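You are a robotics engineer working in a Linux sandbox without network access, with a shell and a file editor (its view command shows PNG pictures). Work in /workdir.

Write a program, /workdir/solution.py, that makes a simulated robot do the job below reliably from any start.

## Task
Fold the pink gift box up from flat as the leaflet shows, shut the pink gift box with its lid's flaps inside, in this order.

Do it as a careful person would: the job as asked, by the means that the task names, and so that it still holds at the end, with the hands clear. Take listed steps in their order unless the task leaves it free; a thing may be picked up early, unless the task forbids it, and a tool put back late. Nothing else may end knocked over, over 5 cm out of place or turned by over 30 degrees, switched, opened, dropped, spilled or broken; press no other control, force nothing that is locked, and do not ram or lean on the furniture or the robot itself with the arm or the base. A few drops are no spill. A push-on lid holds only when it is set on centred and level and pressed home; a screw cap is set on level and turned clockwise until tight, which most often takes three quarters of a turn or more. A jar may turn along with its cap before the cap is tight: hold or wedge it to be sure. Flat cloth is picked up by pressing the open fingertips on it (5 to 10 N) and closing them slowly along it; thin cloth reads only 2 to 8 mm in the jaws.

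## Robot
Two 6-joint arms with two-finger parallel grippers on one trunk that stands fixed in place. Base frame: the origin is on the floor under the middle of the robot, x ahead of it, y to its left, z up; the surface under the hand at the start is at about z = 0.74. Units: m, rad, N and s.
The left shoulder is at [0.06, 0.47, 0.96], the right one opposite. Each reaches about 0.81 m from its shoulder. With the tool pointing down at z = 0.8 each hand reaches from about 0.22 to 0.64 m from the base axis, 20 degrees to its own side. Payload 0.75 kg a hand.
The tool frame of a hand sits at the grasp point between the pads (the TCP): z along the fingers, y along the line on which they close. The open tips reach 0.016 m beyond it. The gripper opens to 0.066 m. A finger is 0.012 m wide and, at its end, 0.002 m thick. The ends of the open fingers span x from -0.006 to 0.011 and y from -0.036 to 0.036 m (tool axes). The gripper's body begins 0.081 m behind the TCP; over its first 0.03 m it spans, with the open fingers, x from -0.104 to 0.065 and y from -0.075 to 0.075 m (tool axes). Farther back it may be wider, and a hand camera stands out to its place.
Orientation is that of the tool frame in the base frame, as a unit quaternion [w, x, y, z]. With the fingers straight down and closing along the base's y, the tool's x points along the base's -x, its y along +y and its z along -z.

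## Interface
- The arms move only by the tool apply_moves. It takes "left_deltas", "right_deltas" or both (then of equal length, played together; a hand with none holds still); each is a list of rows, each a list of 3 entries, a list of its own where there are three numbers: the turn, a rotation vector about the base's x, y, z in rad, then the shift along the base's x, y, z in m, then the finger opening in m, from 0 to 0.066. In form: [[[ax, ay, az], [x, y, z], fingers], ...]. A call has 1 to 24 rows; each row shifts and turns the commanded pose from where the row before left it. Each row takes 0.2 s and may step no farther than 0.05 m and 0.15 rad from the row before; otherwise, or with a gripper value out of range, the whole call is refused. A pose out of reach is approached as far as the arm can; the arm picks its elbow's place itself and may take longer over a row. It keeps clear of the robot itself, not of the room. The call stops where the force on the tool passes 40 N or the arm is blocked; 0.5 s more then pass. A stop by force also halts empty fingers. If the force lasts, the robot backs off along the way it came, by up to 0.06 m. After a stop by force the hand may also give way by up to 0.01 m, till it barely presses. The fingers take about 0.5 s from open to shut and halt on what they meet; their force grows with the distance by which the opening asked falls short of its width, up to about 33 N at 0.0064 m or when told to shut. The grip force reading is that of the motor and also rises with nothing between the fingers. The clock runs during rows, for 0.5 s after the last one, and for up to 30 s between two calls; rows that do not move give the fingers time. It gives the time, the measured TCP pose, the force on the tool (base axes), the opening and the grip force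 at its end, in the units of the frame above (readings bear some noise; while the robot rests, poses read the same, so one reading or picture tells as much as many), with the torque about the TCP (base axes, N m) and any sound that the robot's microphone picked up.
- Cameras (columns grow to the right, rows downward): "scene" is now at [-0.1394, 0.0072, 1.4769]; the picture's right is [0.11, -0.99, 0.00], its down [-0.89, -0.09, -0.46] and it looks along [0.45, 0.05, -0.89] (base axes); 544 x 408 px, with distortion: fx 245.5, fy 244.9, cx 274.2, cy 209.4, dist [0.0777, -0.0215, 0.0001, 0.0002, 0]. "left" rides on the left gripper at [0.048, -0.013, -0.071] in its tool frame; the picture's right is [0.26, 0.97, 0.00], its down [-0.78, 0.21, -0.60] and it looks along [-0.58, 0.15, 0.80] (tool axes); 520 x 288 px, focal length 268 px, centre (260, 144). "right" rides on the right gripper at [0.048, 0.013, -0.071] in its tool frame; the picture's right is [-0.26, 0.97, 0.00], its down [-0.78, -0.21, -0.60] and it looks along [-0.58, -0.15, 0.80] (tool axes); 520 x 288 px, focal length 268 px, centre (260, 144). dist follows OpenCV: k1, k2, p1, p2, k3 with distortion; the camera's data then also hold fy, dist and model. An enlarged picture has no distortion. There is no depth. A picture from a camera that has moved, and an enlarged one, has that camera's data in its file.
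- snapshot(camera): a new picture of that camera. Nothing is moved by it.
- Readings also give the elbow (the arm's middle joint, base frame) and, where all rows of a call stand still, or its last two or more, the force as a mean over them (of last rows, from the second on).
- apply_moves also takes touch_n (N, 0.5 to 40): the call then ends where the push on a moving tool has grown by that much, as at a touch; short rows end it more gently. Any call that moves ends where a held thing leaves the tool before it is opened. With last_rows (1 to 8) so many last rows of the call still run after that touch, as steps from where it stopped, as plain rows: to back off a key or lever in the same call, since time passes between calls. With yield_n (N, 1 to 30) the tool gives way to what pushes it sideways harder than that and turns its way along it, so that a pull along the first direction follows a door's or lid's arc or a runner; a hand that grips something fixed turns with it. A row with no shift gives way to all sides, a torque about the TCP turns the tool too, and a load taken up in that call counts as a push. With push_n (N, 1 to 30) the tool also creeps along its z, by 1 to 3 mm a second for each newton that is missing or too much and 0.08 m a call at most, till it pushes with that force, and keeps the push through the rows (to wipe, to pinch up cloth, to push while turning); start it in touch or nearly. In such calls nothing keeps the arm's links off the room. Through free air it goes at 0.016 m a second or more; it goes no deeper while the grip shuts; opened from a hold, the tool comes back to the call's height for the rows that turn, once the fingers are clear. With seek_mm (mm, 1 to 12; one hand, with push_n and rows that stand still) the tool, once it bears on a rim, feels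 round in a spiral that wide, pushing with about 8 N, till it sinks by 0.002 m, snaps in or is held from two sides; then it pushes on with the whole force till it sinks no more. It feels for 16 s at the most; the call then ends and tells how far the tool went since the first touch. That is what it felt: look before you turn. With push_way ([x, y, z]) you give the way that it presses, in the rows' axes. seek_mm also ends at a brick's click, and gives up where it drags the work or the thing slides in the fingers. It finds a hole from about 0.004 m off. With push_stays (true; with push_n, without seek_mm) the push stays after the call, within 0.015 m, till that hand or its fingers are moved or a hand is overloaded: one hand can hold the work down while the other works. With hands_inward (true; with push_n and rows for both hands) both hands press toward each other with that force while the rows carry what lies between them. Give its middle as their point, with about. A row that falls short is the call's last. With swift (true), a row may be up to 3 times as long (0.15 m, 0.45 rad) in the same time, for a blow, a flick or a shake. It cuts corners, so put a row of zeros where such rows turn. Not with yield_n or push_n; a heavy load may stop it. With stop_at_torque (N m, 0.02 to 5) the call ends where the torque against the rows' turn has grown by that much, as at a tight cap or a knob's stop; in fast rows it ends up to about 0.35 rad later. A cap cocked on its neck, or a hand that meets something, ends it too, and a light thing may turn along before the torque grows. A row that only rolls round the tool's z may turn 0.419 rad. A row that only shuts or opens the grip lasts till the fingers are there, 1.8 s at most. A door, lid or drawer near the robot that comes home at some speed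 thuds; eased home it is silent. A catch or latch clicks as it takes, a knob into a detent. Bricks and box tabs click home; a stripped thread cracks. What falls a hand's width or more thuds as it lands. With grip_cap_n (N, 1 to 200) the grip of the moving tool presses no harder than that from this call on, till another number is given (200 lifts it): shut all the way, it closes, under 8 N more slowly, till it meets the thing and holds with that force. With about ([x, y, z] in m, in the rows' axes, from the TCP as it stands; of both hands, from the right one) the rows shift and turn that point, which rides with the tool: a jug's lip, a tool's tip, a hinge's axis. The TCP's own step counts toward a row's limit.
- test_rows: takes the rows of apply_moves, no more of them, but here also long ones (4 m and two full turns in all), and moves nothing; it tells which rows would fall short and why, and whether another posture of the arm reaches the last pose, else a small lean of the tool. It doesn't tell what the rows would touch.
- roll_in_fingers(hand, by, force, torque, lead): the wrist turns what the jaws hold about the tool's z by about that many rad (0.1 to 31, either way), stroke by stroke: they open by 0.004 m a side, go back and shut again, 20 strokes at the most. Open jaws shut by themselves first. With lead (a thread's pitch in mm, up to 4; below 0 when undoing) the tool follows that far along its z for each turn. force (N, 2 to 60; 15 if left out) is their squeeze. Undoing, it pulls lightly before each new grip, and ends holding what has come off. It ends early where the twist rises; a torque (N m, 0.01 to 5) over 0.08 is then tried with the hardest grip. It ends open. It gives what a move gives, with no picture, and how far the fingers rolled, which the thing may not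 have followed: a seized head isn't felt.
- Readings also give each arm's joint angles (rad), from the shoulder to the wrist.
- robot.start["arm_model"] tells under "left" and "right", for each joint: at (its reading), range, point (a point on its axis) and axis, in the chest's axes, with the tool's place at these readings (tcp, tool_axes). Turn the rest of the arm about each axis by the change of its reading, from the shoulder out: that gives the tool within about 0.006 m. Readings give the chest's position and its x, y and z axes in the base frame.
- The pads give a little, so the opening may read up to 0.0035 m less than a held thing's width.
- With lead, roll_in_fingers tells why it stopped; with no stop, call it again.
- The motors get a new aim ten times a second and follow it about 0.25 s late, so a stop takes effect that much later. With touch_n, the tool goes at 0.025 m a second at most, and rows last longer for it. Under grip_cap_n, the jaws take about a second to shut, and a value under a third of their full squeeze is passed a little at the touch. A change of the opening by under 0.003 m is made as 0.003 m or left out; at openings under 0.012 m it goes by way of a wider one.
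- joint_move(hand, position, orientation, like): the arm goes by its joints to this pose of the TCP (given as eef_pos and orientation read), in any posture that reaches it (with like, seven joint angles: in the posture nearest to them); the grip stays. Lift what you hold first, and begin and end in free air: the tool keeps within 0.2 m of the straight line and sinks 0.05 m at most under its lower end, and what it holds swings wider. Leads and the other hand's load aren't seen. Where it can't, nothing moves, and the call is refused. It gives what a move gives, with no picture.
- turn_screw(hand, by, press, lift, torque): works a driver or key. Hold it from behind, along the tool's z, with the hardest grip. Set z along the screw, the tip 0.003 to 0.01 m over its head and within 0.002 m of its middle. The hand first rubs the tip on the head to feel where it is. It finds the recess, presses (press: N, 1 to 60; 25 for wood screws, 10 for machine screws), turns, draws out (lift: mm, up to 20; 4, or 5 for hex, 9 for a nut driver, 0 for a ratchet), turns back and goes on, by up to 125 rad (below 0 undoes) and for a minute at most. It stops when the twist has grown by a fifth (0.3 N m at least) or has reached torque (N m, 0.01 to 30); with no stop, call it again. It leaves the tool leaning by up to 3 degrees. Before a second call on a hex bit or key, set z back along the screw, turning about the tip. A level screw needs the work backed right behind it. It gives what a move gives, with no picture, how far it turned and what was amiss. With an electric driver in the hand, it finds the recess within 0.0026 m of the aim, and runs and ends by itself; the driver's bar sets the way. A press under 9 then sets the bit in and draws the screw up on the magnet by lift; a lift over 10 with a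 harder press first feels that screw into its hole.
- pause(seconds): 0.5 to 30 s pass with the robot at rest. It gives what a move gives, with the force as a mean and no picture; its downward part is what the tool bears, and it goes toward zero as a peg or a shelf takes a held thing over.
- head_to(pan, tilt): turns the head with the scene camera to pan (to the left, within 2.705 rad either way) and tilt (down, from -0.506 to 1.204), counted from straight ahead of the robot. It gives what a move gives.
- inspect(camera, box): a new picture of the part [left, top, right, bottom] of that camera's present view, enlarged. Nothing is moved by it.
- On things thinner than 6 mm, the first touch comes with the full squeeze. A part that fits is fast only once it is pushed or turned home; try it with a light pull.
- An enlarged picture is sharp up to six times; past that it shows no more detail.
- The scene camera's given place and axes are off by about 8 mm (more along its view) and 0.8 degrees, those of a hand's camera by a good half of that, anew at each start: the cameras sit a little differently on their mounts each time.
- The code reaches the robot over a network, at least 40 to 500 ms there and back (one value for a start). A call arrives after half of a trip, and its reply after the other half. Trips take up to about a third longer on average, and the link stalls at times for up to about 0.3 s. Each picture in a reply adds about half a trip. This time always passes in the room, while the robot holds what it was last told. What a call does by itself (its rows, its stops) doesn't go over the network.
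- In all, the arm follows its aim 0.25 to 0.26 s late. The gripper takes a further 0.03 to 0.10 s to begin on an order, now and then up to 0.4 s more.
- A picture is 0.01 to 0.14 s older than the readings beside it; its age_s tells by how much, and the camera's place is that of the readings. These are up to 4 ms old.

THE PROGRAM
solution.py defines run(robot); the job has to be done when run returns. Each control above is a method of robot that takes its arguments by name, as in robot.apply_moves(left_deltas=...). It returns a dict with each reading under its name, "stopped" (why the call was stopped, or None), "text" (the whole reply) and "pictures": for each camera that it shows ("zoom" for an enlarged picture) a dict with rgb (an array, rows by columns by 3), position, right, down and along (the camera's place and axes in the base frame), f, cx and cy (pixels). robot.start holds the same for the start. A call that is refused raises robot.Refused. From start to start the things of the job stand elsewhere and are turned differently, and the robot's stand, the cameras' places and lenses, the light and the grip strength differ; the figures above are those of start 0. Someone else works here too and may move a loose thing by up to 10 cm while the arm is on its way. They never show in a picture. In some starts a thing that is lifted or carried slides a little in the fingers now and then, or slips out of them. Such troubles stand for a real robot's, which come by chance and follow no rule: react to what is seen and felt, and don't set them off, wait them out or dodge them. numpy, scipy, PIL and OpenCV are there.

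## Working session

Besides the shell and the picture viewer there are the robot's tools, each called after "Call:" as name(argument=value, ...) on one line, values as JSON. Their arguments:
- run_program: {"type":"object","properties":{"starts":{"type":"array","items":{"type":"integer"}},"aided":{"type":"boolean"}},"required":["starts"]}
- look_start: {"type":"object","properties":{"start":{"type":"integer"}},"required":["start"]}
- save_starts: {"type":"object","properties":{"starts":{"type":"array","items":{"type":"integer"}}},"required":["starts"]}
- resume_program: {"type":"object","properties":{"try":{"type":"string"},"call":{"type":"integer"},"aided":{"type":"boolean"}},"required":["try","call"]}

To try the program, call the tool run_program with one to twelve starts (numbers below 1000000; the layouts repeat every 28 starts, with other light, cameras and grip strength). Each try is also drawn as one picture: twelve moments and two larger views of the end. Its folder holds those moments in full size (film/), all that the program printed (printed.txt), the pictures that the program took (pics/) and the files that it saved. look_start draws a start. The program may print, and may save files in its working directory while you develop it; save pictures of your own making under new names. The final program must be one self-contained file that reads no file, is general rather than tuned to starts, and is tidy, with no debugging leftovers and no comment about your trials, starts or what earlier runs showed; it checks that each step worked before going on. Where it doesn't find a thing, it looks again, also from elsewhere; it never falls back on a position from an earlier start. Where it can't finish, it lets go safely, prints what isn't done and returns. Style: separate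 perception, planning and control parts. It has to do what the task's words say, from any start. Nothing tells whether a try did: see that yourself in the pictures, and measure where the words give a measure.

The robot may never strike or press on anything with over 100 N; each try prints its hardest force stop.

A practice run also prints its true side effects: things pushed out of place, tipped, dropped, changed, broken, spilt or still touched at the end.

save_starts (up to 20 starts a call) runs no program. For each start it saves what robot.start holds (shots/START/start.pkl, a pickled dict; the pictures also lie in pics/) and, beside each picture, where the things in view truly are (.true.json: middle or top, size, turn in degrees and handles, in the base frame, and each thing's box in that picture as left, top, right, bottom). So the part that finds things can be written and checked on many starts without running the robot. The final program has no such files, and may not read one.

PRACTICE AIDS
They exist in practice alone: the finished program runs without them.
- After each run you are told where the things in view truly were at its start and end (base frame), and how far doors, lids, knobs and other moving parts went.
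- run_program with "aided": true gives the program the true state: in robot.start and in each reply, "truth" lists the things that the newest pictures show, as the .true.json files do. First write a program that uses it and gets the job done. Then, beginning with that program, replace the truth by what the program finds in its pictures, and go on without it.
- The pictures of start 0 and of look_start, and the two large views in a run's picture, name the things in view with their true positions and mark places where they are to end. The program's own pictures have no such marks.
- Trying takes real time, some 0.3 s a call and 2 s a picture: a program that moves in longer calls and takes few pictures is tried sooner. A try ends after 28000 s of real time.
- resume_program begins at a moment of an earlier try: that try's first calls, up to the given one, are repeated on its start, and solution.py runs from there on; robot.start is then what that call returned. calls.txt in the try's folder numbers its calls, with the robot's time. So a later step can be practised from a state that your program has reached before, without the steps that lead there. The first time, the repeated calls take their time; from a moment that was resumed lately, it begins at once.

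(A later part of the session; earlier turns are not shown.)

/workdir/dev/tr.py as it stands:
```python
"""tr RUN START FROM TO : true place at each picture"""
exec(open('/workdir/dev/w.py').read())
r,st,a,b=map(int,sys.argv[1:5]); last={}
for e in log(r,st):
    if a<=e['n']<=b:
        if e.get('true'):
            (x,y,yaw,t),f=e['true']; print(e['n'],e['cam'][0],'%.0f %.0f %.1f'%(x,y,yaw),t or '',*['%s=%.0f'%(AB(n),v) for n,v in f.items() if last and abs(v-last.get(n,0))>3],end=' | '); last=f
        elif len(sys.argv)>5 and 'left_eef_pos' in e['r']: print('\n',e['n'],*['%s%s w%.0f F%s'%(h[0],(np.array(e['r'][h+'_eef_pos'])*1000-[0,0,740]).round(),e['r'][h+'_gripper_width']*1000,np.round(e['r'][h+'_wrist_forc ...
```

```bash
cd /workdir && cat src/e_job.py
```

```text
# ======================================================================== handling the box

class Bench:
    """What is known of the box, and the looks and moves that all steps are made of.

    Poses and forces are given in the box's axes, hands as LID or FRONT.
    """

    def __init__(self, robot):
        self.eyes, self.motion = Eyes(robot), Motion(robot)
        self.arms = {LID: self.motion.arms[LEFT], FRONT: self.motion.arms[RIGHT]}
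        self.place, self.folds, self.last_read = Frame((400, 0, TABLE_Z)), FLAT, FLAT
        self.doubtful, self.edge = [], None

    # ---- looking

    def find_blank(self):
        for pan, aside in ((0, 330), (0, 420), (20, 420), (-20, 420)):
            self.motion.swing({arm: Pose(np.array([370, SIDE[hand] * aside, TABLE_Z + 200]), DOWN, OPEN)
                               for hand, arm in self.motion.arms.items()})
            self.eyes.turn_head(pan)
            try:
                rough = find_blank(self.eyes.scene(np.array([440, 600 * sin(pan), TABLE_Z]), 480))
            except Mishap:
                continue
            if rough.share > 0.45:
                return rough.place
        raise Mishap('the flat box is not in sight')

    def calibrate(self):
        """Find the blank, and learn from views of it where the hands and cameras truly are."""
        self.place = self.find_blank()
        before = fit_blank(self.eyes.box(self.place, FLAT), self.place, (12, 8, 5, 3, 3))
        shots = {hand: [] for hand in HANDS}
        for hand, arm in self.motion.arms.items():
            aside = arm.aim
            for pose in calibration_poses(hand):
                self.motion.swing({arm: pose})
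                shots[hand].append((self.eyes.hand(arm), arm.motors))
            self.motion.swing({arm: aside})
        scene = self.eyes.box(self.place, FLAT)
        if sighting([scene], [before.place], FLAT).share < 0.8 * before.share:
            raise Mishap('the box has been moved')
        true = calibrate(scene, shots, self.place)
        if true.share < 0.6:
            raise Mishap('the views of the box do not agree')
        scene.camera = scene.camera @ true.head
        self.edge = table_edge(scene, true.place.origin[2])
        self.place, self.eyes.head, self.eyes.mounts = true.place, true.head, true.mounts
        for hand, arm in self.motion.arms.items():
            arm.set_offsets(true.offsets[hand])
            self.arms[SIDE[hand] * self.place.handedness] = arm

    def track(self):
        """Follow the box with the head's camera; gives the view in which it was found."""
        view = self.eyes.box(self.place, self.folds)
        seen = locate(view, self.place, self.folds)
        if seen.share < 0.5:
            other, other_view = self.look_round()
            if other.share > seen.share + 0.05:
                seen, view = other, other_view
        if seen.share < 0.25:
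            raise Mishap('the box is not in sight')
        self.place = seen.place
        return view

    def look_round(self):
        """Seek the box farther off, in the shape that it should have and in the one that it last had."""
        wide, options = self.eyes.box(self.place, self.folds, margin=190), []
        for folds in (self.folds, self.last_read):
            rough = locate(wide, self.place, folds, anywhere=True).place
            view = self.eyes.box(rough, folds)
            options += [(locate(view, rough, folds, anywhere), view) for anywhere in (False, True)]
        return max(options, key=lambda option: option[0].share)

    def make_sure_of_place(self):
        before = self.place
        self.track()
        if max(length(self.place(EY * y) - before(EY * y)) for y in (-100, 200)) > 20:
            raise Mishap('the box has moved')

    def read_creases(self, hands):
        """Read the creases, whether they have gone where they should or have stayed where they were."""
        views = [self.track()] + [self.eyes.hand(self.arms[hand]) for hand in hands]
        seen = max((read_creases(views, locate(views[0], self.place, folds).place, folds, self.doubtful)
                    for folds in (self.folds, self.last_read)), key=lambda seen: seen.matched * (1 - 0.4 / seen.share))
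        if seen.share < 0.35:
            raise Mishap('the box does not look as it should')
        self.place, self.folds, self.last_read = seen.place, seen.folds, seen.folds

    def survey(self, pan=None):
        """With both hands clear and their cameras on the box, read its place and its creases."""
        shape = Shape(self.folds)
        names = self.doubtful or ['base']
        focus = shape.points[np.isin([panel.name for panel in PANELS], names)[MARK_PANEL]].mean(0)[1]
        if pan is not None:
            self.eyes.turn_head(pan)
            focus += 4 * pan
        self.stand_back(focus, *self.arms)
        self.read_creases(self.arms)
        self.doubtful = []

    def lookout(self, hand, focus):
        """A pose beside the box from which the hand's camera sees it round this Y."""
        side = SIDE[self.arms[hand].hand]
        y = side * np.clip(side * self.place(EY * focus)[1] + 220, 160, 360)
        pose = Pose(np.array([380, y, self.place.origin[2] + max(self.ceiling(), 150)]), lean(-90 * side, 10), OPEN)
        return pose.carried(self.place.inverse())

    @property
    def slope(self):
        """The lid's angle to the table: 0 lying open, 180 shut."""
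        return self.folds['back wall'] + self.folds['lid']

    def assume(self, changes):
        self.folds = {**self.folds, **changes}

    def expect(self, changes):
        """Note what these creases should now be at, and that they have to be read again."""
        self.assume(changes)
        self.doubtful = [name for name in self.folds if name in changes or name in self.doubtful]

    # ---- moving

    def ceiling(self):
        return Shape(self.folds).points[:, 2].max() + 28

    def aim(self, hand):
        return self.arms[hand].aim.carried(self.place.inverse())

    def pose(self, hand):
        return self.arms[hand].pose.carried(self.place.inverse())

    def choose(self, hand, options, plan):
        return first_in_reach(self.arms[hand], self.place, options, plan)

    def together(self, paths, **options):
        self.motion.follow({self.arms[hand]: [pose.carried(self.place) for pose in path]
                            for hand, path in paths.items()}, **options)

    def go(self, hand, *poses, **options):
        self.together({hand: poses or [self.aim(hand)]}, **options)

    def push(self, hand, force):
        """From the next move on, the hand bears on what it touches with this force."""
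        self.arms[hand].push = self.place.axes @ force

    def pushes(self, hand):
        return self.arms[hand].push @ self.place.axes

    def travel(self, goals):
        """Through free air, above the box, to a pose for each hand."""
        ceiling = self.ceiling()

        def clear(pose):
            return pose.raised(max(ceiling - pose.tip[2], 0))

        low = {hand: [clear(self.aim(hand))] for hand in goals if self.aim(hand).tip[2] < ceiling - 8}
        if low:
            self.together(low, free=True)
        self.motion.swing({self.arms[hand]: clear(pose).carried(self.place) for hand, pose in goals.items()})

    def come(self, hand, pose, above=12):
        """To a pose from above, after a last look at where the box is."""
        self.travel({hand: pose.raised(above + 38)})
        self.make_sure_of_place()
        self.sink(hand, pose, above)

    def sink(self, hand, pose, above):
        """Down to a pose, once the hand has settled over it."""
        for _ in range(3):
            self.go(hand, pose.raised(above), free=True, dwell=1)
            if length((self.pose(hand).tip - pose.tip)[:2]) < 6:
                break
        self.go(hand, pose, step=8)

    def pressing_pose(self, hand, x, y, flank=None, motions=()):
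        def plan(axes):
            pose = resting_on(np.array([x, y, CARD]), axes)
            return [pose.raised(70), pose] + [pose.carried(motion) for motion in motions]

        return plan(self.choose(hand, leans(-90 * hand, 25, flank), plan))[1]

    def hold_down(self, hand, pose, force=13):
        self.come(hand, pose, above=15)
        self.push(hand, -UP * force)
        self.go(hand)
        if length(self.pose(hand).tip - pose.tip) > 16:
            raise Mishap('the fingers slid off the card')

    def ease_off(self, *hands):
        for hand in hands:
            self.push(hand, ZERO)
        self.together({hand: [self.pose(hand).raised(18), self.pose(hand).raised(65)] for hand in hands}, free=True)

    def stand_back(self, focus, *hands, within=25):
        goals = {hand: self.lookout(hand, focus) for hand in hands}
        goals = {hand: pose for hand, pose in goals.items() if length(pose.tip - self.aim(hand).tip) > within}
        if goals:
            self.travel(goals)

    def shut_on_card(self, hand, *poses):
        self.go(hand, *poses, dwell=3)
        if not EMPTY < self.arms[hand].width < 12:
            raise Mishap('the fingers missed the card')
        self.arms[hand].holding = True

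    def let_go(self, hand, opening=36, back=30):
        """Open the jaws, draw the hand so far back along its fingers, and lift it."""
        self.arms[hand].holding = False
        pose = self.aim(hand).opened(opening)
        self.go(hand, pose, dwell=2)
        self.push(hand, ZERO)
        pose = pose.shifted(-pose.axes[:, 2] * back)
        self.go(hand, pose, pose.raised(55 - back), free=True)

    def grip_from_above(self, hand, crease, angle):
        """Take a panel that stands about upright; closing the jaws straightens it."""
        grip = crease.grip(90)
        aside = crease.out * 0.7 * crease.width * cos(angle)
        self.come(hand, grip.opened(50).shifted(aside), above=crease.width - 8)
        self.shut_on_card(hand, grip.opened(25).shifted(aside / 2), grip)

    def retreat(self):
        """Let go of everything and draw both hands back along their fingers."""
        for hand, arm in self.arms.items():
            arm.holding = arm.firm = False
            self.push(hand, ZERO)
        for hand, arm in self.arms.items():
            pose = self.pose(hand).opened(max(arm.opening, 30 * (arm.width > EMPTY)))
            if pose.tip[2] < self.ceiling():
                with suppress(Mishap):
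                    self.go(hand, pose, dwell=2)
                    self.go(hand, pose.shifted(-pose.axes[:, 2] * 50), step=20, free=True)

    # ---- bringing the box to where a step is done

    def station(self, inward, y, leeway=45):
        """The box square to the table, its middle so far in from the edge; by leeway farther, if that is close."""
        side, x = self.place.handedness, self.edge + inward + np.clip(310 - self.edge, 0, leeway)
        return Frame((x, side * y, self.place.origin[2]), np.diag([1, side, 1]))

    def is_at(self, goal, slack=1.0):
        off = goal.inverse() @ self.place
        return max(abs(off.origin[0]) / 4, abs(off.origin[1]) / 12, abs(off.yaw) / 2.5) < slack

    def bring(self, *station, slack=1.5):
        goal = self.station(*station)
        for _ in range(3):
            if self.is_at(goal, slack):
                return
            if self.folds['near side'] > 55:
                self.carry(goal)
            else:
                self.drag(goal)
            self.track()
        if not self.is_at(goal, 2 * slack):
            raise Mishap('the box could not be brought into place')

    def steer(self, hands, goal, lift, **options):
        """Move the hands, and the box with them, until the camera sees it at the goal."""
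        for _ in range(4):
            motion = self.place.inverse() @ goal
            self.together({hand: [self.aim(hand).raised(lift), self.aim(hand).carried(motion).raised(lift),
                                  self.aim(hand).carried(motion)] for hand in hands}, swing=4, dwell=1, **options)
            self.place = goal
            self.track()
            if self.is_at(goal):
                break

    def drag(self, goal):
        """Slide the flat card under the fingertips of both hands."""
        poses = {}
        for hand, y in ((LID, 170), (FRONT, -50)):
            x = np.clip(self.edge + 50 - self.place(EY * y)[0], -40, 60)
            poses[hand] = self.pressing_pose(hand, x, y, motions=[self.place.inverse() @ goal])
        self.travel({hand: pose.raised(50) for hand, pose in poses.items()})
        self.make_sure_of_place()
        self.together({hand: [pose.raised(15)] for hand, pose in poses.items()}, free=True, dwell=1)
        self.together({hand: [pose] for hand, pose in poses.items()}, step=6)
        for hand in poses:
            self.push(hand, -UP * 10)
        self.steer(poses, goal, 0, step=12)
        self.together({hand: [self.pose(hand)] for hand in poses}, step=12)
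        self.ease_off(*poses)

    def carry(self, goal):
        """Take the box by a side wall, clear of a raised lid, and set it down at the goal."""
        y, motion = -35 if self.slope > 15 else 20, self.place.inverse() @ goal
        hand = LID if y > 0 and (self.place(EY * y)[1] + goal(EY * y)[1]) * goal.handedness > 0 else FRONT
        options = [option for flank, which in FLANKS.items() if self.folds[which + ' side'] > 55
                   for option in side_holds(flank, y, hand)]
        crease = self.choose(hand, options, lambda option: [
            option.grip(90).raised(55), option.grip(90), option.grip(90).carried(motion),
            option.grip(90).carried(motion).raised(55)])
        self.stand_back(-hand * 100, -hand, within=80)
        self.grip_from_above(hand, crease, self.folds[crease.name])
        self.steer([hand], goal, 3, step=20, free=True)
        self.let_go(hand)
        self.stand_back(0, hand)


# ======================================================================== the steps of the job

class Pair(namedtuple('Pair', 'crease middle apart at_edge inside')):
    """A near and a far panel, and the two places for the box at which they are folded."""

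    def spot(self, flank):
        """The near panel is folded by the hand at the front, the far one by that at the lid's end."""
        return self.crease(flank, self.middle + flank * self.apart, flank)


SIDES = Pair(side_crease, 0, 50, (100, 5, 17), (70, 55))
WINGS = Pair(wing_crease, 203, 27, (88, -195, 17), (66, -160))
FRONT_STATION, FLAP_STATION, BACK_STATION, LID_STATION = (98, -42), (36, -90, 0), (62, 78), (98, 20)


class Job(Bench):
    """The leaflet's steps. Card springs back, so each panel is bent well past where it has to stay."""

    @property
    def locked(self):
        return self.motion.clicks >= 2

    def take(self, hand, crease, holder):
        """Get a panel into the jaws and upright; while it is scooped up, the other hand holds the card at holder."""
        start = self.folds[crease.name]
        self.expect({crease.name: start})
        if start > 58:
            self.grip_from_above(hand, crease, start)
< truncated lines 333-411 >
...*[ear_grip(flank, end, angle, flip).raised(4) for angle in angles], swing=7.5, dwell=8)
        self.go(end, *[ear_grip(flank, end, angle, flip).raised(2) for angle in (130, 105, 85)], swing=8)
        self.expect({name: 84})
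        self.let_go(end, 30)
        self.ease_off(-end)

    def hold_side(self, flank, y):
        """Hold a side wall upright with the hand at the lid's end; gives that grip."""
        side = self.choose(LID, side_holds(flank, y, LID, 30),
                           lambda option: [option.grip(90).raised(65), option.grip(90)])
        self.grip_from_above(LID, side, self.folds[side.name])
        self.assume({side.name: 90})
        return side.grip(90)

    def raise_front(self):
        """Tip the box up by its near side, get the fingers under the front panels and bend them up."""
        self.bring(*FRONT_STATION, slack=3)
        crease, bend = front_crease(-15), self.folds['wall top'] + self.folds['inner wall']
        grip = self.hold_side(NEAR, 20)

        def lifted(height):
            return grip.shifted((2 * HALF_X - np.sqrt(4 * HALF_X ** 2 - height ** 2), 0, height))

        self.come(FRONT, crease.inner_finger((110, 14), -52))
        self.expect({'front wall': 46, 'wall top': self.folds['wall top']})
        self.go(LID, lifted(32), lifted(65), step=20)
        self.go(FRONT, crease.inner_finger((73, 14), -52), step=15)
        self.together({FRONT: [crease.inner_finger((71, 29), -52), crease.inner_finger((66, 41), -50)],
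                       LID: [lifted(39), lifted(0)]}, step=12)
        way = [front_push(crease, wall, bend, -50 + (wall - 45) / 3, 0) for wall in (45, 60, 75, 90)]
        self.push(LID, -EY * 2 - UP * 5)
        self.go(FRONT, *way, step=15, dwell=5)
        self.push(LID, ZERO)
        self.go(FRONT, *way[-2::-1], crease.inner_finger((90, 50), -50), step=20, free=True)
        self.let_go(LID)

    def bend_front_over(self, rising, over):
        """Push the front wall up against a side that is held upright, and bend its top over the ears."""
        self.hold_side(NEAR, 33)
        self.push(LID, -UP * 10)
        self.come(FRONT, rising[0].shifted(-EY * 25))
        self.expect({'front wall': 90, 'wall top': 70, 'inner wall': 12})
        self.push(LID, -EY * 3 - UP * 10)
        self.push(FRONT, EY * 1.5)
        self.go(FRONT, *rising, step=12)
        self.push(FRONT, EY * 2 - UP * 3)
        self.go(FRONT, *over[:-1], step=8)
        self.push(LID, ZERO)
        self.push(FRONT, -EY * 2 - UP * 3)
        self.go(FRONT, over[-1], dwell=2)
        self.assume({'far side': 85, 'near front ear': 90, 'far front ear': 90})
        self.let_go(LID)

    def squeeze_front(self, crease):
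        """Rock the doubled wall in the jaws till it closes, and keep it shut with a light grip."""
        def pinch(tilt, up=14, opening=0.0):
            self.go(FRONT, Pose(crease.at((-3.4, up)), crease.axes(tilt), opening), swing=2.5, dwell=2)

        self.push(FRONT, -UP * 2)
        pinch(-4, 11)
        for tilt in (-16, 6) * 3:
            if self.arms[FRONT].width < 10:
                break
            pinch(tilt)
        pinch(0)
        if self.arms[FRONT].width > 10.5:
            raise Mishap('the front wall does not close')
        self.push(FRONT, -UP * 7)
        pinch(0, opening=7.5)

    def roll_front(self):
        """Roll the inner wall down over the ears and squeeze it to the front wall.

        The ear of a side that leans out is pushed askew by the wall's top; righting that side frees it.
        """
        self.bring(*FRONT_STATION, slack=3)
        crease, bend = front_crease(12), self.folds['wall top'] + self.folds['inner wall']
        rising, over, down = front_way(crease, self.folds['front wall'], bend)
        self.bend_front_over(rising, over)
        grip = self.hold_side(FAR, 33)
        self.push(LID, -EX * 2 - UP * 4)
        self.go(LID, grip.carried(Frame.about(EX * HALF_X, -EY, 5)), dwell=2)
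        self.track()
        self.assume({'wall top': 77, 'inner wall': 103})
        inward = EY * 4 * (bend > SPRUNG)
        self.push(LID, -inward - UP * 6)
        self.push(FRONT, inward - UP * 6)
        for pose in down:
            self.go(FRONT, pose, step=4, swing=2.5, lag=1, dwell=1)
        self.push(LID, -UP * 6)
        self.push(FRONT, -UP * 3)
        self.go(FRONT, roll_over(crease, 26, 15, -9, 0), roll_over(crease, 18, 11, -4, 0),
                step=3, swing=2.5, lag=1, dwell=1)
        self.squeeze_front(crease)
        self.let_go(LID, back=0)
        if not self.locked:
            self.press_tabs()
        if self.locked:
            self.assume({'wall top': 90, 'inner wall': 90})
        self.let_go(FRONT, 30)

    def press_tabs(self):
        """Come round the hand that holds the front wall, and press on its top till both tabs have clicked home."""
        aside = Pose(np.array([-105, 40, 100]), lean(-25, 45, 90), 0.0)
        beside = aside._replace(tip=np.array([-105, 6 - HALF_Y, 82]))
        self.stand_back(0, LID)
        self.track()
        self.travel({LID: aside})
        self.travel({LID: beside})
        for inward in (6, 2.5, 9.5):
            self.sink(LID, aside._replace(tip=np.array([-77, inward - HALF_Y, WALL + 7])), 15)
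            for force in (13, 20, 26):
                if not self.locked:
                    self.push(LID, -UP * force)
                    self.go(LID, dwell=3)
            self.push(LID, ZERO)
            self.go(LID, self.pose(LID), self.pose(LID).raised(16), beside, step=8, free=True)
            if self.locked:
                break
        self.travel({LID: aside})

    def flatten_wing(self, flank):
        """Clamp a wing down on the lid, so that it stays past upright and will clear the side wall."""
        self.bring(*WINGS.inside, slack=3)
        hand, angles = flank, np.linspace(75, 175, 12)
        crease = self.choose(hand, wing_crease(flank, WINGS.middle, hand).slants(),
                             lambda option: [option.clamp(72).raised(50), *map(option.clamp, angles)])
        ready = finger_at(crease.at((-42, MID)), crease.clamp(72).axes, OPEN, -crease.out)
        self.expect({crease.name: self.folds[crease.name]})
        self.come(hand, ready, above=25)
        self.arms[hand].firm = True
        self.push(hand, -UP * 18)
        self.go(hand, ready, dwell=1)
        self.go(hand, *map(crease.clamp, angles), lag=1, swing=4, dwell=8)
        self.push(hand, -UP * 6)
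        self.go(hand, *[crease.clamp(angle).raised(1) for angle in np.linspace(angles[-1], 88, 8)], lag=2, swing=8)
        self.arms[hand].firm = False
        self.push(hand, ZERO)
        self.go(hand, ready.shifted(crease.out * 3).raised(8), step=10, lag=2)
        self.go(hand, ready.raised(55), free=True)
        self.expect({crease.name: 96})

    def fold_flap(self):
        """The flap keeps much of its spring: that is what holds the lid shut."""
        self.bring(*FLAP_STATION)
        crease = self.best_slant(LID, FLAP_CREASE, range(-20, 1, 5))
        self.take(LID, crease, (20, 165))
        self.stand_back(150, FRONT)
        self.bend(LID, crease, 120)

    def raise_back(self):
        """Tip the tray over onto its back wall, while the lid lies on the table, and set it down again."""
        self.bring(*BACK_STATION, slack=3)
        crease = front_crease(-25, -EAR_Y)
        way = [crease.grip(90).carried(Frame.about(np.array([0, HALF_Y, MID]), -EX, angle)).raised(angle / 30)
               for angle in np.linspace(0, 94, 10)]
        self.stand_back(-150, FRONT)
        self.grip_from_above(LID, crease, 90)
        self.expect({'back wall': 36, 'lid': self.folds['lid']})
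        self.go(LID, *way[1:], step=25, dwell=15)
        self.go(LID, *way[-2::-1], step=30)
        self.let_go(LID, 40)

    def swing_lid_over(self):
        """From behind, push the back wall upright and bend the lid over until its flap hangs above the front wall."""
        low = min(lid_point(self.folds['back wall'], self.slope, LID_LENGTH)[2] - 20, 95)
        self.hold_down(FRONT, wall_top())
        self.travel({LID: under_lid(270, low)})
        self.make_sure_of_place()
        self.go(LID, under_lid(265, low), free=True, dwell=1)
        self.expect({'back wall': 90, 'lid': 66, 'flap': self.folds['flap']})
        self.go(LID, *[under_lid(y, z) for y, z in ((205, low), (170, 115), (125, 115), (95, 98))], step=15)
        self.push(LID, -EY * 2)
        self.go(LID, under_lid(78, 90), lid_prop(70), step=6)
        self.push(LID, -EY * 3)
        self.push(FRONT, EY * 2 - UP * 13)
        self.go(LID, lid_prop(50), lid_prop(39), swing=3, dwell=1)
        self.push(LID, ZERO)
        self.push(FRONT, -UP * 13)
        self.go(LID)
        self.push(FRONT, ZERO)
        pose = self.pose(FRONT)
        self.go(FRONT, pose.shifted((0, -5, 8)), pose.shifted((0, -65, 15)), free=True)
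        self.stand_back(0, FRONT)
        self.read_creases([FRONT])

    def bear_on_lid(self, pose, pinching=False):
        """Bring the front hand to a pose on the lid. How far it comes to rest off it sets its push from then on.

        While the box is pinched between the hands they follow it along Y only, so that they keep it from turning.
        """
        self.go(FRONT, pose, step=5, swing=3.5, lag=1, dwell=2)
        if pinching:
            before = self.place
            self.track()
            self.place = before @ Frame(before.inverse()(self.place.origin) * EY)
        miss = self.pose(FRONT).tip - pose.tip
        _, inward, upward = self.pushes(FRONT) - miss * [0, 0.25, 1.1]
        if upward < -25:
            raise Mishap('the lid does not go down')
        self.push(FRONT, EY * np.clip(inward, -1, 6) * pinching + UP * min(upward, 10))
        if pinching:
            self.push(LID, -EY * np.clip(inward, 2, 6))

    def tuck_flap(self):
        """Pinch the flap past square, lower it inside the front wall, and lift that finger out over the wall."""
        wall, slope, flap = self.folds['back wall'], self.slope, self.folds['flap']
        if not 140 < slope < 170:
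            raise Mishap('the lid does not stand over the box')
        self.come(FRONT, flap_pinch(wall, slope, flap - 22, 38), above=15)
        top = max(slope, 156)
        self.bear_on_lid(flap_pinch(wall, top, flap, 29))
        self.push(LID, -EY * 2)
        self.push(FRONT, self.pushes(FRONT) + EY * 1.5)
        for slope, flap, radius in ((top, 85, 25), (top, 98, 23), (top, 110, 22), (max(top, 161), 110, 21),
                                    (166, 107, 20), (169, 104, 19), (171.5, 102, 18), (171.5, 102, 18)):
            self.assume({'back wall': SHUT_WALL, 'lid': slope - SHUT_WALL, 'flap': flap})
            self.bear_on_lid(flap_pinch(SHUT_WALL, slope, flap, radius), pinching=True)
        self.push(LID, -EY * 2)
        for pose in (lid_press(172, 23, 30), lid_press(172.5, 10, 39), lid_press(173), lid_press(176)):
            self.bear_on_lid(pose)
        self.push(LID, ZERO)
        pose = self.pose(LID)
        self.go(LID, pose.shifted((0, 15, 15)), pose.shifted((0, 60, 80)), free=True)

    def press_lid(self):
        """Press the lid flush, and leave it straight upward in case it follows."""
        self.expect({'back wall': SHUT_WALL, 'lid': 180 - SHUT_WALL, 'flap': SHUT_WALL})
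        for slope in (177, 179, 180.3, 180.3):
            self.bear_on_lid(lid_press(slope))
        self.push(FRONT, ZERO)
        self.go(FRONT, lid_press(171), step=4)
        self.go(FRONT, lid_press(171).raised(100), free=True)

    def shut_lid(self):
        self.bring(*LID_STATION, slack=3)
        if self.slope < 169:
            self.swing_lid_over()
            self.tuck_flap()
        else:
            self.come(FRONT, lid_press(168))
        self.press_lid()

    def next_step(self):
        """What is to be done next, by the state of the box: its name, method and arguments."""
        folds = self.folds
        if self.edge is None:
            return 'finding the box', self.calibrate, ()
        if folds['front wall'] < 70:
            self.motion.clicks = 0
        if not self.locked:
            if folds['far side'] < 17:
                return 'raising the sides', self.start_pair, (SIDES,)
            for flank, which in FLANKS.items():
                if folds[which + ' side'] < 62:
                    return f'raising the {which} side', self.fold_up, (SIDES, flank)
            for end in (LID, FRONT):
                for flank in (FAR, NEAR):
                    name = f'{FLANKS[flank]} {ENDS[end]} ear'
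                    if folds[name] < 66:
                        return 'turning in the ' + name, self.fold_ear, (flank, end)
            if folds['front wall'] < 30:
                return 'raising the front wall', self.raise_front, ()
            return 'rolling the front wall in', self.roll_front, ()
        if self.slope < 25:
            for flank, which in FLANKS.items():
                if folds[which + ' back ear'] < 76:  # it would wedge the back wall
                    return f'turning in the {which} back ear', self.fold_ear, (flank, LID)
            if folds['far wing'] < 17:
                return 'raising the wings', self.start_pair, (WINGS,)
            for flank, which in FLANKS.items():
                if folds[which + ' wing'] < 60:
                    return f'raising the {which} wing', self.fold_up, (WINGS, flank)
            for flank, which in FLANKS.items():
                if folds[which + ' wing'] < 88:
                    return f'setting the {which} wing', self.flatten_wing, (flank,)
            if folds['flap'] < 50:
                return "raising the lid's flap", self.fold_flap, ()
            return 'raising the back wall', self.raise_back, ()
        if self.slope < 177.5:
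            return 'shutting the lid', self.shut_lid, ()
        return None

    def attempt(self, name, method, arguments):
        try:
            method(*arguments)
        except Mishap as mishap:
            print(f'While {name}: {mishap}.')
            self.retreat()
            return False
        return True

    def check(self):
        """Read the state of the box; where that fails, look again from elsewhere."""
        return any(self.attempt('looking at the box', self.survey, (pan,)) for pan in (None, 15, -15, 0))

    def work(self):
        """Do one step after another, each a few times at most; gives the name of the one that is left undone."""
        tries = Counter()
        while (step := self.next_step()) is not None:
            name = step[0]
            tries[name] += 1
            if tries[name] > 4:
                return name
            self.attempt(*step)
            if self.edge is not None and not self.check():
                return name
        return None


def run(robot):
    undone = Job(robot).work()
    if undone:
        print(f'Not done: {undone}, and all that comes after it.')
    else:
        print('Done: the box is folded up and its lid is shut.')
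```

```bash
cd /workdir && cat src/d_control.py; dev/o 91 28 | tail -40
```

```text
# ======================================================================== control

PLAY = np.array([0.17, 0.86, 0.40, 0, 0, 0])  # by which friction holds each joint back
USUAL_SAG = np.array([0, 0.8, 0.6, 0, 0, 0])
STIFFNESS = np.array([1050, 5240, 4010, 1050, 1750, 350])  # N mm per degree
EMPTY = 0.7  # jaws that read less hold nothing


class Arm:
    """Turns true joint angles into the robot's rows, making up for the joints' offsets, sag and friction."""

    def __init__(self, hand, reply):
        self.hand, self.offsets, self.sag, self.opening = hand, np.zeros(6), np.zeros(6), OPEN
        self.push, self.firm, self.holding = ZERO, False, False
        self.read(reply)
        self.start_from_rest()
        self.give_up_aim()

    def read(self, reply):
        w, *xyz = reply[self.hand + '_orientation']
        tool = Frame(np.array(reply[self.hand + '_eef_pos']) * 1000, Rotation.from_quat([*xyz, w]).as_matrix())
        self.readings = list(reply[self.hand + '_joint angles'])
        joints = np.degrees(self.readings)[[0, 1, 3, 4, 5, 6]]
        self.motors = joints_for(self.hand, tool, joints * np.where([1, 0, 0, 1, 0, 1], -SIDE[self.hand], 1))
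        self.width = reply[self.hand + '_gripper_width'] * 1000

    def start_from_rest(self):
        """The robot now takes about the measured pose for the commanded one, so the arm has ceased to push."""
        self.command, self.way, self.pushing, self.anchored = self.motors, np.zeros(6), None, False

    def fall_short(self):
        """The robot has not taken up the last rows: go on from where the arm stands."""
        self.command, self.anchored = self.motors - self.sag + PLAY * self.way, False

    def give_up_aim(self):
        self.goal = self.motors + self.offsets

    def set_offsets(self, offsets):
        self.goal, self.offsets = self.goal + offsets - self.offsets, offsets

    def pose_at(self, joints):
        tool = tool_frame(self.hand, joints)
        return Pose(tool(TIP), tool.axes, self.opening)

    @property
    def aim(self):
        return self.pose_at(self.goal)

    @property
    def pose(self):
        return self.pose_at(self.motors + self.offsets)

    def learn_sag(self):
        """Near a straight wrist the two rolls can't be told apart, so the forearm's is given little of it."""
        self.sag = self.motors - self.command + PLAY * self.way
        excess = self.sag[3] - np.clip(self.sag[3], -0.6, 0.6)
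        self.sag += excess * np.array([0, 0, 0, -1, 0, cos(self.motors[4])])

    def rows_to(self, goal):
        """Over how many rows a step has to be spread, so that neither the joints nor the push change abruptly."""
        before = ZERO if self.pushing is None else self.pushing
        return max(np.abs(goal - self.goal).max() / 11, length(self.push - before) / 4.5)

    def row(self, goal, opening):
        """The turn, shift and opening that lead on to these joint angles, pushing with self.push."""
        frames = arm_frames(self.hand, goal)
        torques = [np.cross(frames[-1](TIP) - frame.origin, self.push) @ frame.axes @ axis
                   for frame, (axis, _) in zip(frames, JOINTS)]
        wanted = goal - self.offsets - self.sag + torques / STIFFNESS
        gap = wanted - self.command + PLAY * self.way
        self.way = np.where(np.abs(gap) > 0.07, np.sign(gap), self.way) * (not self.firm)
        before, self.command = tool_frame(self.hand, self.command), wanted + PLAY * self.way
        after = tool_frame(self.hand, self.command)
        self.goal, self.opening, self.pushing = goal, float(np.clip(opening, 0, OPEN)), self.push
        return to_vector(after.axes @ before.axes.T), after.origin - before.origin, self.opening


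def rows_between(start, end, step, swing):
    return max(1, int(np.ceil(max(length(end.tip - start.tip) / step,
                                  length(to_vector(end.axes @ start.axes.T)) / swing) - 1e-6)))


def part_way(start, end, share):
    return Pose(start.tip + (end.tip - start.tip) * share,
                from_vector(to_vector(end.axes @ start.axes.T) * share) @ start.axes, end.opening)


def reach_for(hand, pose, near=None):
    """The joint angles for a pose, or for one a little nearer where the arm can't stretch so far."""
    inward = (SHOULDER[hand] - pose.tip) * [1, 1, 0]
    for short in range(13):
        joints = joints_for(hand, pose.shifted(inward / length(inward) * short).tool, near)
        if np.all(joints > LOWEST) and np.all(joints < HIGHEST):
            return joints
    raise Mishap('a pose is out of reach')


class Motion:
    """Moves the arms through poses given in the robot's base frame."""

    def __init__(self, robot):
        self.robot, self.clicks = robot, 0
        self.arms = {hand: Arm(hand, robot.start) for hand in HANDS}

    def follow(self, paths, step=35, swing=6.3, lag=0, **options):
        """Straight lines through each arm's poses, in step with each other; the jaws follow so many rows late."""
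        count = max(map(len, paths.values()))
        paths = {arm: [arm.aim, *path] + [path[-1]] * (count - len(path)) for arm, path in paths.items()}
        tracks = {arm: [(arm.goal, arm.opening)] for arm in paths}
        for k in range(count):
            rows = max(rows_between(path[k], path[k + 1], step, swing) for path in paths.values())
            for arm, path in paths.items():
                for row in range(1, rows + 1):
                    pose = part_way(path[k], path[k + 1], row / rows)
                    tracks[arm].append((reach_for(arm.hand, pose, tracks[arm][-1][0]), pose.opening))
        self.play({arm: [(track[min(k, len(track) - 1)][0], track[max(k - lag, 0)][1])
                         for k in range(1, len(track) + lag)] for arm, track in tracks.items()}, **options)

    def swing(self, goals):
        """By the joints to a pose for each arm, with the fingertips never lower than on the straight way."""
        for arm in goals:
            if not arm.anchored:
                self.anchor(arm)
        ends = {arm: reach_for(arm.hand, pose) for arm, pose in goals.items()}
        rows = max(max(int(np.abs(ends[arm] - arm.goal).max() / 7), rows_between(arm.aim, pose, 35, 6.3))
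                   for arm, pose in goals.items())
        tracks = {arm: [] for arm in goals}
        for arm, goal in goals.items():
            for share in np.linspace(0, 1, rows + 1)[1:]:
                joints = arm.goal + (ends[arm] - arm.goal) * share
                pose = arm.pose_at(joints)
                dip = max(part_way(arm.aim, goal, share).tip[2] - pose.tip[2], 0)
                tracks[arm].append((joints_for(arm.hand, pose.raised(dip).tool, joints), goal.opening))
        self.play(tracks, dwell=1, free=True)

    def anchor(self, arm):
        """Rows only change the commanded pose; a short move by the joints makes it known again."""
        tool = Frame(UP * 8) @ tool_frame(arm.hand, arm.motors)
        *xyz, w = Rotation.from_matrix(tool.axes).as_quat().tolist()
        with suppress(self.robot.Refused):
            reply = self.robot.joint_move(hand=arm.hand, position=(tool.origin / 1000).tolist(),
                                          orientation=[w, *xyz], like=arm.readings)
            arm.command, arm.anchored = joints_for(arm.hand, tool, arm.motors), True
            arm.sag, arm.way = USUAL_SAG, np.zeros(6)
            self.take_in(reply)

    def play(self, tracks, dwell=0, free=False):
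        """Send tracks of joint angles and openings, then dwell for some rows. free: they end in free air."""
        count, stops = max(map(len, tracks.values())), 0
        pending = [{arm: track[min(k, count - 1)] for arm, track in tracks.items()} for k in range(count + dwell)]
        while pending:
            resting = {arm: (arm.goal, arm.opening) for arm in self.arms.values()
                       if not np.array_equal(arm.push, arm.pushing)}
            done, stopped = self.send([{**resting, **step} for step in pending[:18]])
            pending, stops = pending[done:], stops + bool(stopped)
            if stopped:
                for arm in tracks:
                    arm.give_up_aim()
            if any(arm.holding and arm.width < EMPTY for arm in self.arms.values()):
                raise Mishap('the card slipped out of the fingers')
            if stopped and ('left the tool' not in stopped or stops > 6):
                raise Mishap('a move was ' + stopped.split(' (the readings')[0])
        if free:
            for arm in tracks:
                arm.learn_sag()

    def send(self, steps):
        """Send steps as rows; gives how many of them were done, and why the robot stopped, if it did."""
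        rows, owners = {arm.hand + '_deltas': [] for arm in steps[0]}, []
        for k, step in enumerate(steps):
            least = max(arm.rows_to(goal) for arm, (goal, _) in step.items())
            moves = {arm.hand + '_deltas': arm.row(*target) for arm, target in step.items()}
            parts = 1 + int(max(max(length(spin) / 8.4, length(shift) / 49, least)
                                for spin, shift, _ in moves.values()))
            owners += [k] * parts
            for name, (spin, shift, opening) in moves.items():
                row = [np.radians(spin / parts).tolist(), (shift / parts / 1000).tolist(), opening / 1000]
                rows[name] += [row] * parts
        for first in range(0, len(owners), 24):
            try:
                reply = self.robot.apply_moves(**{name: part[first:first + 24] for name, part in rows.items()})
            except self.robot.Refused as refusal:
                for arm in steps[0]:
                    arm.fall_short()
                return 0, f'refused ({refusal})'
            self.take_in(reply)
            if reply['stopped']:
                row = re.search(r'stopped in row (\d+)', reply['text'])
                return owners[min(first + (int(row.group(1)) if row else 1), len(owners)) - 1], reply['stopped']
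        return len(steps), None

    def take_in(self, reply):
        """A stop halts both arms, whichever of them brought it about."""
        self.clicks += reply['text'].count('click')
        for arm in self.arms.values():
            arm.read(reply)
            if reply['stopped']:
                arm.start_from_rest()
            elif re.search(arm.hand + ' hand.*short by 0.0*[1-9]', reply['text']):
                arm.fall_short()
47 cal [-1.8 -0.3  0.4  3.3 -1.6 -1.6] [-0.2 -0.2  0.5 -1.6  2.  -0.4] edge 317 468 -4
51  seen 471 2 -1.3  
51 == raising the sides t=99
94  seen 434 9 -0.6   NS=73 FS=20
94 == raising the far side t=174
129  seen 396 60 1.3   FS=74
129 == turning in the far back ear t=249
149  seen 395 60 1.3   FBE=81
149 == turning in the near back ear t=287
171  seen 393 59 0.9   NBE=82
171 == turning in the far front ear t=334
203  seen 391 -43 1.9   FFE=81
203 == turning in the near front ear t=391
226  seen 388 -41 1.6   NFE=84
226 == raising the front wall t=438
259  seen 425 -37 2.2   WT=1(saw 7) FW=40
259 == rolling the front wall in t=497
298 !! heard: click, click
299 !! stopped in row 9 (left hand): the force on the tool passed its limit at 40 N 
299 MISHAP a move was stopped in row 9 (left hand): the force on the tool passed its limit at 40 N roll_front:1567/press_tabs:1587/go:1204
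300   . off 6.3 z 1.73 tilt 0 422 -29 2 L[-89 -63 49]e[0 0 0]w0 F[ 7 -67 17]e[-6 8 1]w9
310  seen 432 -33 3.8   IW=99(saw 103) WT=80 NFE=90 FW=89 FFE=90 NS=89 FS=92
310 == raising the wings t=599
354  seen 416 -192 1.6   NW=73 IW=98(saw 103) FW=25
354 == raising the far wing t=705
388  seen 393 -154 0.6   IW=98(saw 103) WT=80(saw 76) FW=73
388 == setting the near wing t=770
403  seen 395 -151 0.3   NW=99 IW=98(saw 103) WT=80(saw 76)
403 == setting the far wing t=801
417  seen 391 -150 0.6   IW=98(saw 103) WT=80(saw 76) FW=100
417 == raising the lid's flap t=832
452  seen 358 -87 0.3   flap=64 IW=98(saw 103) WT=80(saw 76)
452 == raising the back wall t=896
483  seen 383 77 0.9   IW=99(saw 103) WT=80(saw 76) BW=36 FBE=84
483 == shutting the lid t=958
514  seen 417 28 1.6   lid=62 IW=88(saw 103) NBE=90(saw 83) WT=91(saw 76) BW=91 FBE=90(saw 83)
550  seen 413 14 -0.3   flap=85 lid=95 IW=88(saw 103) NBE=90(saw 83) WT=91(saw 76) BW=88 FBE=90(saw 83)
550 == end t=1099
550 UNDONE None
550 end t=1099
```

```bash
cd /workdir && sed -n 325,415p src/e_job.py; dev/o 91 69 | tail -50
```

```text
        return self.motion.clicks >= 2

    def take(self, hand, crease, holder):
        """Get a panel into the jaws and upright; while it is scooped up, the other hand holds the card at holder."""
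        start = self.folds[crease.name]
        self.expect({crease.name: start})
        if start > 58:
            self.grip_from_above(hand, crease, start)
        else:
            beside, rising, closing = scoop_way(crease, max(start, 0))
            self.hold_down(-hand, self.pressing_pose(-hand, *holder, flank=NEAR if crease.out[0] > 0 else FAR))
            self.come(hand, beside, above=24)
            self.go(hand, rising[0].shifted(crease.out), step=6)
            self.push(hand, -crease.out * 4)
            self.push(-hand, crease.out * 2.4 - UP * 13)
            self.go(hand, *rising, step=7)
            self.push(hand, -crease.out * 2)
            self.shut_on_card(hand, *closing)
            self.push(hand, ZERO)
            self.push(-hand, -UP * 13)
        self.go(hand, crease.grip(90))
        if start <= 58:
            self.ease_off(-hand)

    def bend(self, hand, crease, top):
        """Bend the gripped panel over, and let it go where it will come to rest."""
        rest = 0.65 * (top - 18.5)
        self.go(hand, *[crease.grip(angle).raised(2) for angle in np.linspace(90, top, 4)[1:]], dwell=8)
        self.go(hand, *[crease.grip(angle).raised(1) for angle in np.linspace(top, rest + 4, 4)[1:]])
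        self.expect({crease.name: rest})
        self.let_go(hand)

    def best_slant(self, hand, crease, slants=SLANTS, extra=lambda crease: []):
        """A way to work at a crease in which the arm can scoop the panel up and bend it."""
        start = np.clip(self.folds[crease.name], 0, 58)

        def plan(option):
            beside, rising, _ = scoop_way(option, start)
            return [beside, beside.raised(50), *rising[::3], *map(option.grip, (90, 105, 120, 135)), *extra(option)]

        while crease.rake > 8 and trunk_room(self.arms[hand], plan(crease)[0].carried(self.place)) < 4:
            crease = crease._replace(rake=crease.rake - 2)
        return self.choose(hand, crease.slants(slants), plan)

    def start_pair(self, pair):
        """Lift the near panel at the table's edge, crack the far crease by hoisting it, and fold the near one."""
        self.bring(*pair.at_edge)
        hand = FRONT
        near = self.best_slant(hand, pair.spot(NEAR), extra=lambda crease: hoist_way(crease, 56))
        far = pair.crease(FAR, pair.middle + 0.8 * pair.apart, -hand)
        self.take(hand, near, (15, pair.middle + 50))
        self.expect({near.name: 90})
        self.hold_down(-hand, self.pressing_pose(-hand, *far.at((0.6 * far.width, 0))[:2]), 12)
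        self.expect({'far wing': 10, far.name: 24})
        way = hoist_way(near, 56)
        self.go(hand, *way[1:], step=20, dwell=8)
        self.push(-hand, ZERO)
        pose = self.pose(-hand)
        self.go(-hand, pose.shifted((5, 0, 20)), pose.shifted((10, 30, 80)), free=True)
        self.stand_back(pair.middle, -hand)
        self.go(hand, *way[-2::-1], step=20)
        self.bend(hand, near, 135)

    def fold_up(self, pair, flank):
        hand, crease = flank, pair.spot(flank)
        flat = flank == NEAR and self.folds[crease.name] < 20
        self.bring(*(pair.at_edge if flank == NEAR else pair.inside), slack=1.5 if flat else 3)
        crease = self.best_slant(hand, crease)
        self.take(hand, crease, (-15 * flank, pair.middle - flank * 50))
        self.stand_back(pair.middle, -hand)
        self.bend(hand, crease, 135)

    def fold_ear(self, flank, end):
        self.bring(70, 48 * end, slack=3)
        name = f'{FLANKS[flank]} {ENDS[end]} ear'
        start = self.folds[name]
        angles = np.linspace(start, 155, 9)
        flip = self.choose(end, (-1, 1), lambda option: [ear_grip(flank, end, start, option).raised(50)] + [
            ear_grip(flank, end, angle, option) for angle in angles])
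        grip = ear_grip(flank, end, start, flip)
        top = unfold(self.folds)[name]((flank * 124, end * (EAR_Y + 34), MID))
        aside = (top - grip.tip) * [1, 1, 0]
        self.hold_down(-end, wall_top() if self.locked else self.pressing_pose(-end, 0, -end * 145))
        self.expect({name: start})
        self.come(end, grip.opened(50).shifted(aside), above=32)
        self.shut_on_card(end, grip.opened(25).shifted(aside / 2), grip)
        self.go(end, *[ear_grip(flank, end, angle, flip).raised(4) for angle in angles], swing=7.5, dwell=8)
        self.go(end, *[ear_grip(flank, end, angle, flip).raised(2) for angle in (130, 105, 85)], swing=8)
        self.expect({name: 84})
        self.let_go(end, 30)
        self.ease_off(-end)
#### runs/091_start69
0 == finding the box t=0
47 cal [-0.1 -0.2  0.2 -0.  -1.1  1.8] [-2.5 -0.4  0.3  6.3  0.6  2.6] edge 320 456 -31
51  seen 454 -30 17.7  
51 == raising the sides t=91
111  seen 429 7 1.9   FW=10 NS=72 FS=23
111 == raising the far side t=179
146  seen 394 56 -0.9   FS=73
146 == turning in the far back ear t=251
166  seen 393 55 -0.9   FBE=81
166 == turning in the near back ear t=288
188  seen 392 55 -0.6   NBE=83
188 == turning in the far front ear t=331
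221  seen 387 -51 0.3   FFE=82
221 == turning in the near front ear t=385
244  seen 385 -50 -0.3   NFE=84
244 == raising the front wall t=430
277  seen 424 -40 0.6   WT=1(saw 7) FW=42
277 == rolling the front wall in t=483
312 MISHAP the front wall does not close roll_front:1564/squeeze_front:1537
313   . 432 -34 2 NFE=89 IW=80 WT=84 FW=88 NS=89 FFE=90 FS=92 L[100 32 32]e[ 7 -0 8]w2 F[ 19 -67 29]e[ 7 6 14]w14
323  seen 436 -26 3.4   IW=47 WT=56 FW=51
323 == rolling the front wall in t=574
383 !! heard: click, click
392  seen 416 -39 1.3   NFE=90 IW=99(saw 90) WT=80(saw 90) FW=89 NS=89 FFE=90 FS=89
392 == raising the wings t=702
442  seen 411 -198 0.9   FW=27 IW=99(saw 90) WT=80(saw 90) NW=72
442 == raising the far wing t=808
476  seen 391 -154 0.3   FW=73 IW=99(saw 90) WT=80(saw 90)
476 == setting the near wing t=870
490  seen 391 -153 0.0   IW=99(saw 90) WT=80(saw 90) NW=99
490 == setting the far wing t=897
504  seen 390 -152 0.3   FW=99 IW=99(saw 90) WT=80(saw 90)
504 == raising the lid's flap t=925
539  seen 348 -91 -0.3   flap=63 IW=99(saw 90) WT=80(saw 90)
539 == raising the back wall t=987
548  track 381 76 0.0 tilt 1 ERR 3 -1 -0.1
572  seen 375 75 -0.6   IW=99(saw 90) WT=80(saw 90) BW=37 FBE=84
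572 == shutting the lid t=1048
603  seen 416 23 0.3   lid=61 IW=90 WT=89 BW=91 FBE=90(saw 82) NBE=90(saw 83)
639  seen 416 10 0.9   flap=85(saw 64) lid=94(saw 89) BW=87 FBE=89(saw 83) NBE=89(saw 83)
639 == end t=1188
639 UNDONE None
639 end t=1188
```

```bash
cd /workdir && python3 dev/tr.py 91 28 292 301 l | cut -c1-220 | tail -40; sed -n 1,80p dev/wrap.py
```

```text
 292 l[382. 178. 174.] w66 F[ 8. -6. -3.] 293 s 426 -35 4.1  | 
 294 l[314.  12. 104.] w0 F[-1. -1.  4.] 
 295 l[ 326. -102.   85.] w0 F[-3. 13.  2.] 
 296 l[356. -97.  68.] w0 F[-3. 14.  2.] 
 297 l[ 345. -102.   54.] w0 F[-4. 12.  6.] 
 298 l[ 346. -102.   53.] w0 F[  3. -11.  16.] 
 299 l[339. -93.  53.] w0 F[-2.  3.  0.] 300 s 422 -29 1.6  IW=100 WT=81 | 
 301 l[345. -95.  59.] w0 F[ 2. -3. -7.] 


# ---------------- dev wrapper
import pickle, base64, time, traceback, zlib
np.set_printoptions(precision=1,suppress=True,linewidth=200)
AB=lambda n:''.join(w[0] for w in n.split()).upper() if ' ' in n else n
class Stop(BaseException): pass
class Spy:
    def __init__(s,robot,n): s.robot,s.n,s.log,s.start,s.Refused,s.t,s.job=robot,n,[],robot.start,robot.Refused,0,None; s.truth={}; s.fresh={}; s.out=open('out.txt','w'); s.task=''
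    def say(s,*a): print(s.n,*a,file=s.out,flush=True)
    def __getattr__(s,name):
        def call(**k):
            r=getattr(s.robot,name)(**k); s.n+=1; s.t=r.get('t',s.t); e=dict(n=s.n,name=name,task=s.task,r={a:b for a,b in r.items() if a not in('pictures','text')})
            if name in('snapshot','inspect'):
                s.fresh={x['name'][13:].strip():x for x in r.get('truth') or [] if x['name'].startswith('pink gift box')}; s.truth.update(s.fresh)
                p=dict(next(iter(r['pictures'].values()))); p['rgb']=cv2.imencode('.jpg',p['rgb'][...,::-1],[cv2.IMWRITE_JPEG_QUALITY,96,cv2.IMWRITE_JPEG_SAMPLING_FACTOR,cv2.IMWRITE_JPEG_SAMPLING_FACTOR_444])[1]; e['pic']=p; e['cam']=k['camera']; e['true']=s.state()
                if s.job: e['belief']=(s.job.place.origin,s.job.place.axes,dict(s.job.folds),list(s.job.doubtful))
            else:
                e['r'].pop('truth',None)
                for l in r['text'].split('\n'):
                    if any(w in l for w in ('reach','sound','heard','click','stopp','short','block','thud')) and 'left the tool' not in l: s.say('!!',l.replace('out of reach, approached as far as the arm can','').replace('(the readings are from after the stop); the commanded pose is now the measured one','')[:130])
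            s.log.append(e); return r
        return call
    def state(s):
        t=s.truth
        if '' not in t or 'left side' not in t or 'right side' not in t: return None
        piv=lambda n:np.array(t[n]['pivot'][:2])*1000; sw=piv('left side')[0]>piv('right side')[0]; f={}
        for n,x in t.items():
            if 'now' in x: f[n.replace('left','far' if sw else 'near').replace('right','near' if sw else 'far').replace('lid ','')]=x['now']
        d=(piv('right side')-piv('left side'))*(-1 if sw else 1)
        return (*(np.array(t['']['centre'][:2])*1000),heading(d),t[''].get('tilt',0)),f
def plain(o):
    if isinstance(o,Frame): return ('F',o.origin.tolist(),o.axes.tolist())
    if isinstance(o,np.ndarray): return ('A',o.tolist())
    if isinstance(o,dict): return {k:plain(v) for k,v in o.items()}
    return o.item() if isinstance(o,np.generic) else o
def fancy(o):
    if isinstance(o,tuple) and o and o[0]=='F': return Frame(o[1],o[2])
    if isinstance(o,tuple) and o and o[0]=='A': return np.array(o[1])
    if isinstance(o,dict): return {k:fancy(v) for k,v in o.items()}
    return o
class DevJob(Job):
    depth=0
    def dump(s):
        w=s.eyes.whole
        return plain(dict(job={k:v for k,v in s.__dict__.items() if k not in('eyes','motion','arms','spy','watch')},arms={h:dict(a.__dict__) for h,a in s.motion.arms.items()},clicks=s.motion.clicks,head=s.eyes.head,mounts=s.eyes.mounts,whole=w and dict(size=w.rgb.shape,focal=w.focal,centre=w.centre,camera=w.camera),bias=getattr(s.spy,'bias',None) if 'bias' in s.spy.__dict__ else None))
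    def load(s,d):
        d=fancy(d); s.motion.clicks=d.get('clicks',2*d['job'].pop('locked',0)); s.__dict__.update(d['job']); s.eyes.head,s.eyes.mounts=d['head'],d['mounts']; w=d['whole']; s.eyes.whole=Picture(np.zeros(w['size'],np.uint8),w['focal'],w['centre'],w['camera']); s.spy.bias=d['bias']
        for h,a in s.motion.arms.items(): a.__dict__.update(d['arms'][h]); s.arms[SIDE[h]*s.place.handedness]=a
    def next_step(s):
        step=super().next_step(); spy=s.spy
        if spy.log: spy.log[-1]['check']=s.dump()
        pickle.dump(spy.log,open('log.pkl','wb'))
        spy.count=spy.__dict__.get('count',0)+1
        if step and UNTIL and (spy.count>int(UNTIL) if UNTIL.isdigit() else UNTIL in step[0]): raise Stop
        spy.task=step[0] if step else 'end'; spy.say('==',spy.task,'t=%.0f'%spy.t); return step
    def compare(s,tag,folds=True):
        st=s.spy.state()
        if st is None: return s.spy.say(tag,'%.0f %.0f %.1f'%(*s.place.origin[:2],s.place.yaw),{AB(k):round(v) for k,v in s.folds.items() if abs(v)>4} if folds else '')
        (x,y,yaw,tilt),f=st; true=Frame.level((x,y,740),yaw); mine=Frame.level((*s.place.origin[:2],740),s.place.yaw)
        if s.spy.__dict__.get('bias') is None: s.spy.bias=true@mine.inverse()
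        e=true.inverse()@s.spy.bias@mine; bad=max(abs(e.origin[0]),abs(e.origin[1]),abs(e.yaw)*2.5)>2.5; last=s.spy.__dict__.setdefault('last',dict(FLAT))
        if folds or bad: s.spy.say(tag,'%.0f %.0f %.1f'%(x,y,yaw),'tilt %s'%tilt if tilt else '','ERR %.0f %.0f %.1f'%(*e.origin[:2],e.yaw) if bad else '',*[f'{AB(n)}={v:.0f}'+(f'(saw {s.folds[n]:.0f})' if abs(v-s.folds[n])>4 else '') for n,v in f.items() if folds and (abs(v-last[n])>2.5 or abs(v-s.folds[n])>4)])
        if folds: last.update(f)
    def read_creases(s,hands):
        s.depth=1
        try: super().read_creases(hands)
        finally: s.depth=0; s.compare(' seen')
    def track(s):
        v=super().track()
        if not s.depth: s.compare(' track',False)
        return v
    def calibrate(s):
        super().calibrate(); s.spy.say('cal',*[a.offsets for a in s.motion.arms.values()],'edge %.0f'%s.edge,'%.0f %.0f'%tuple(s.place.origin[:2]))
    def retreat(s):
        import sys; s.spy.say('MISHAP',str(sys.exc_info()[1])[:90],'/'.join(f'{f.name}:{f.lineno}' for f in traceback.extract_tb(sys.exc_info()[2])[1:4])); s.peek(); super().retreat()
    def retreat0(s): Job.retreat(s)
    def peek(s,*a):
        s.eyes.box(s.place,s.folds); st=s.spy.state(); last=s.spy.__dict__.get('last',FLAT)
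        if st and 'roll' in s.spy.task and st[1].get('inner wall',0)>80:
```

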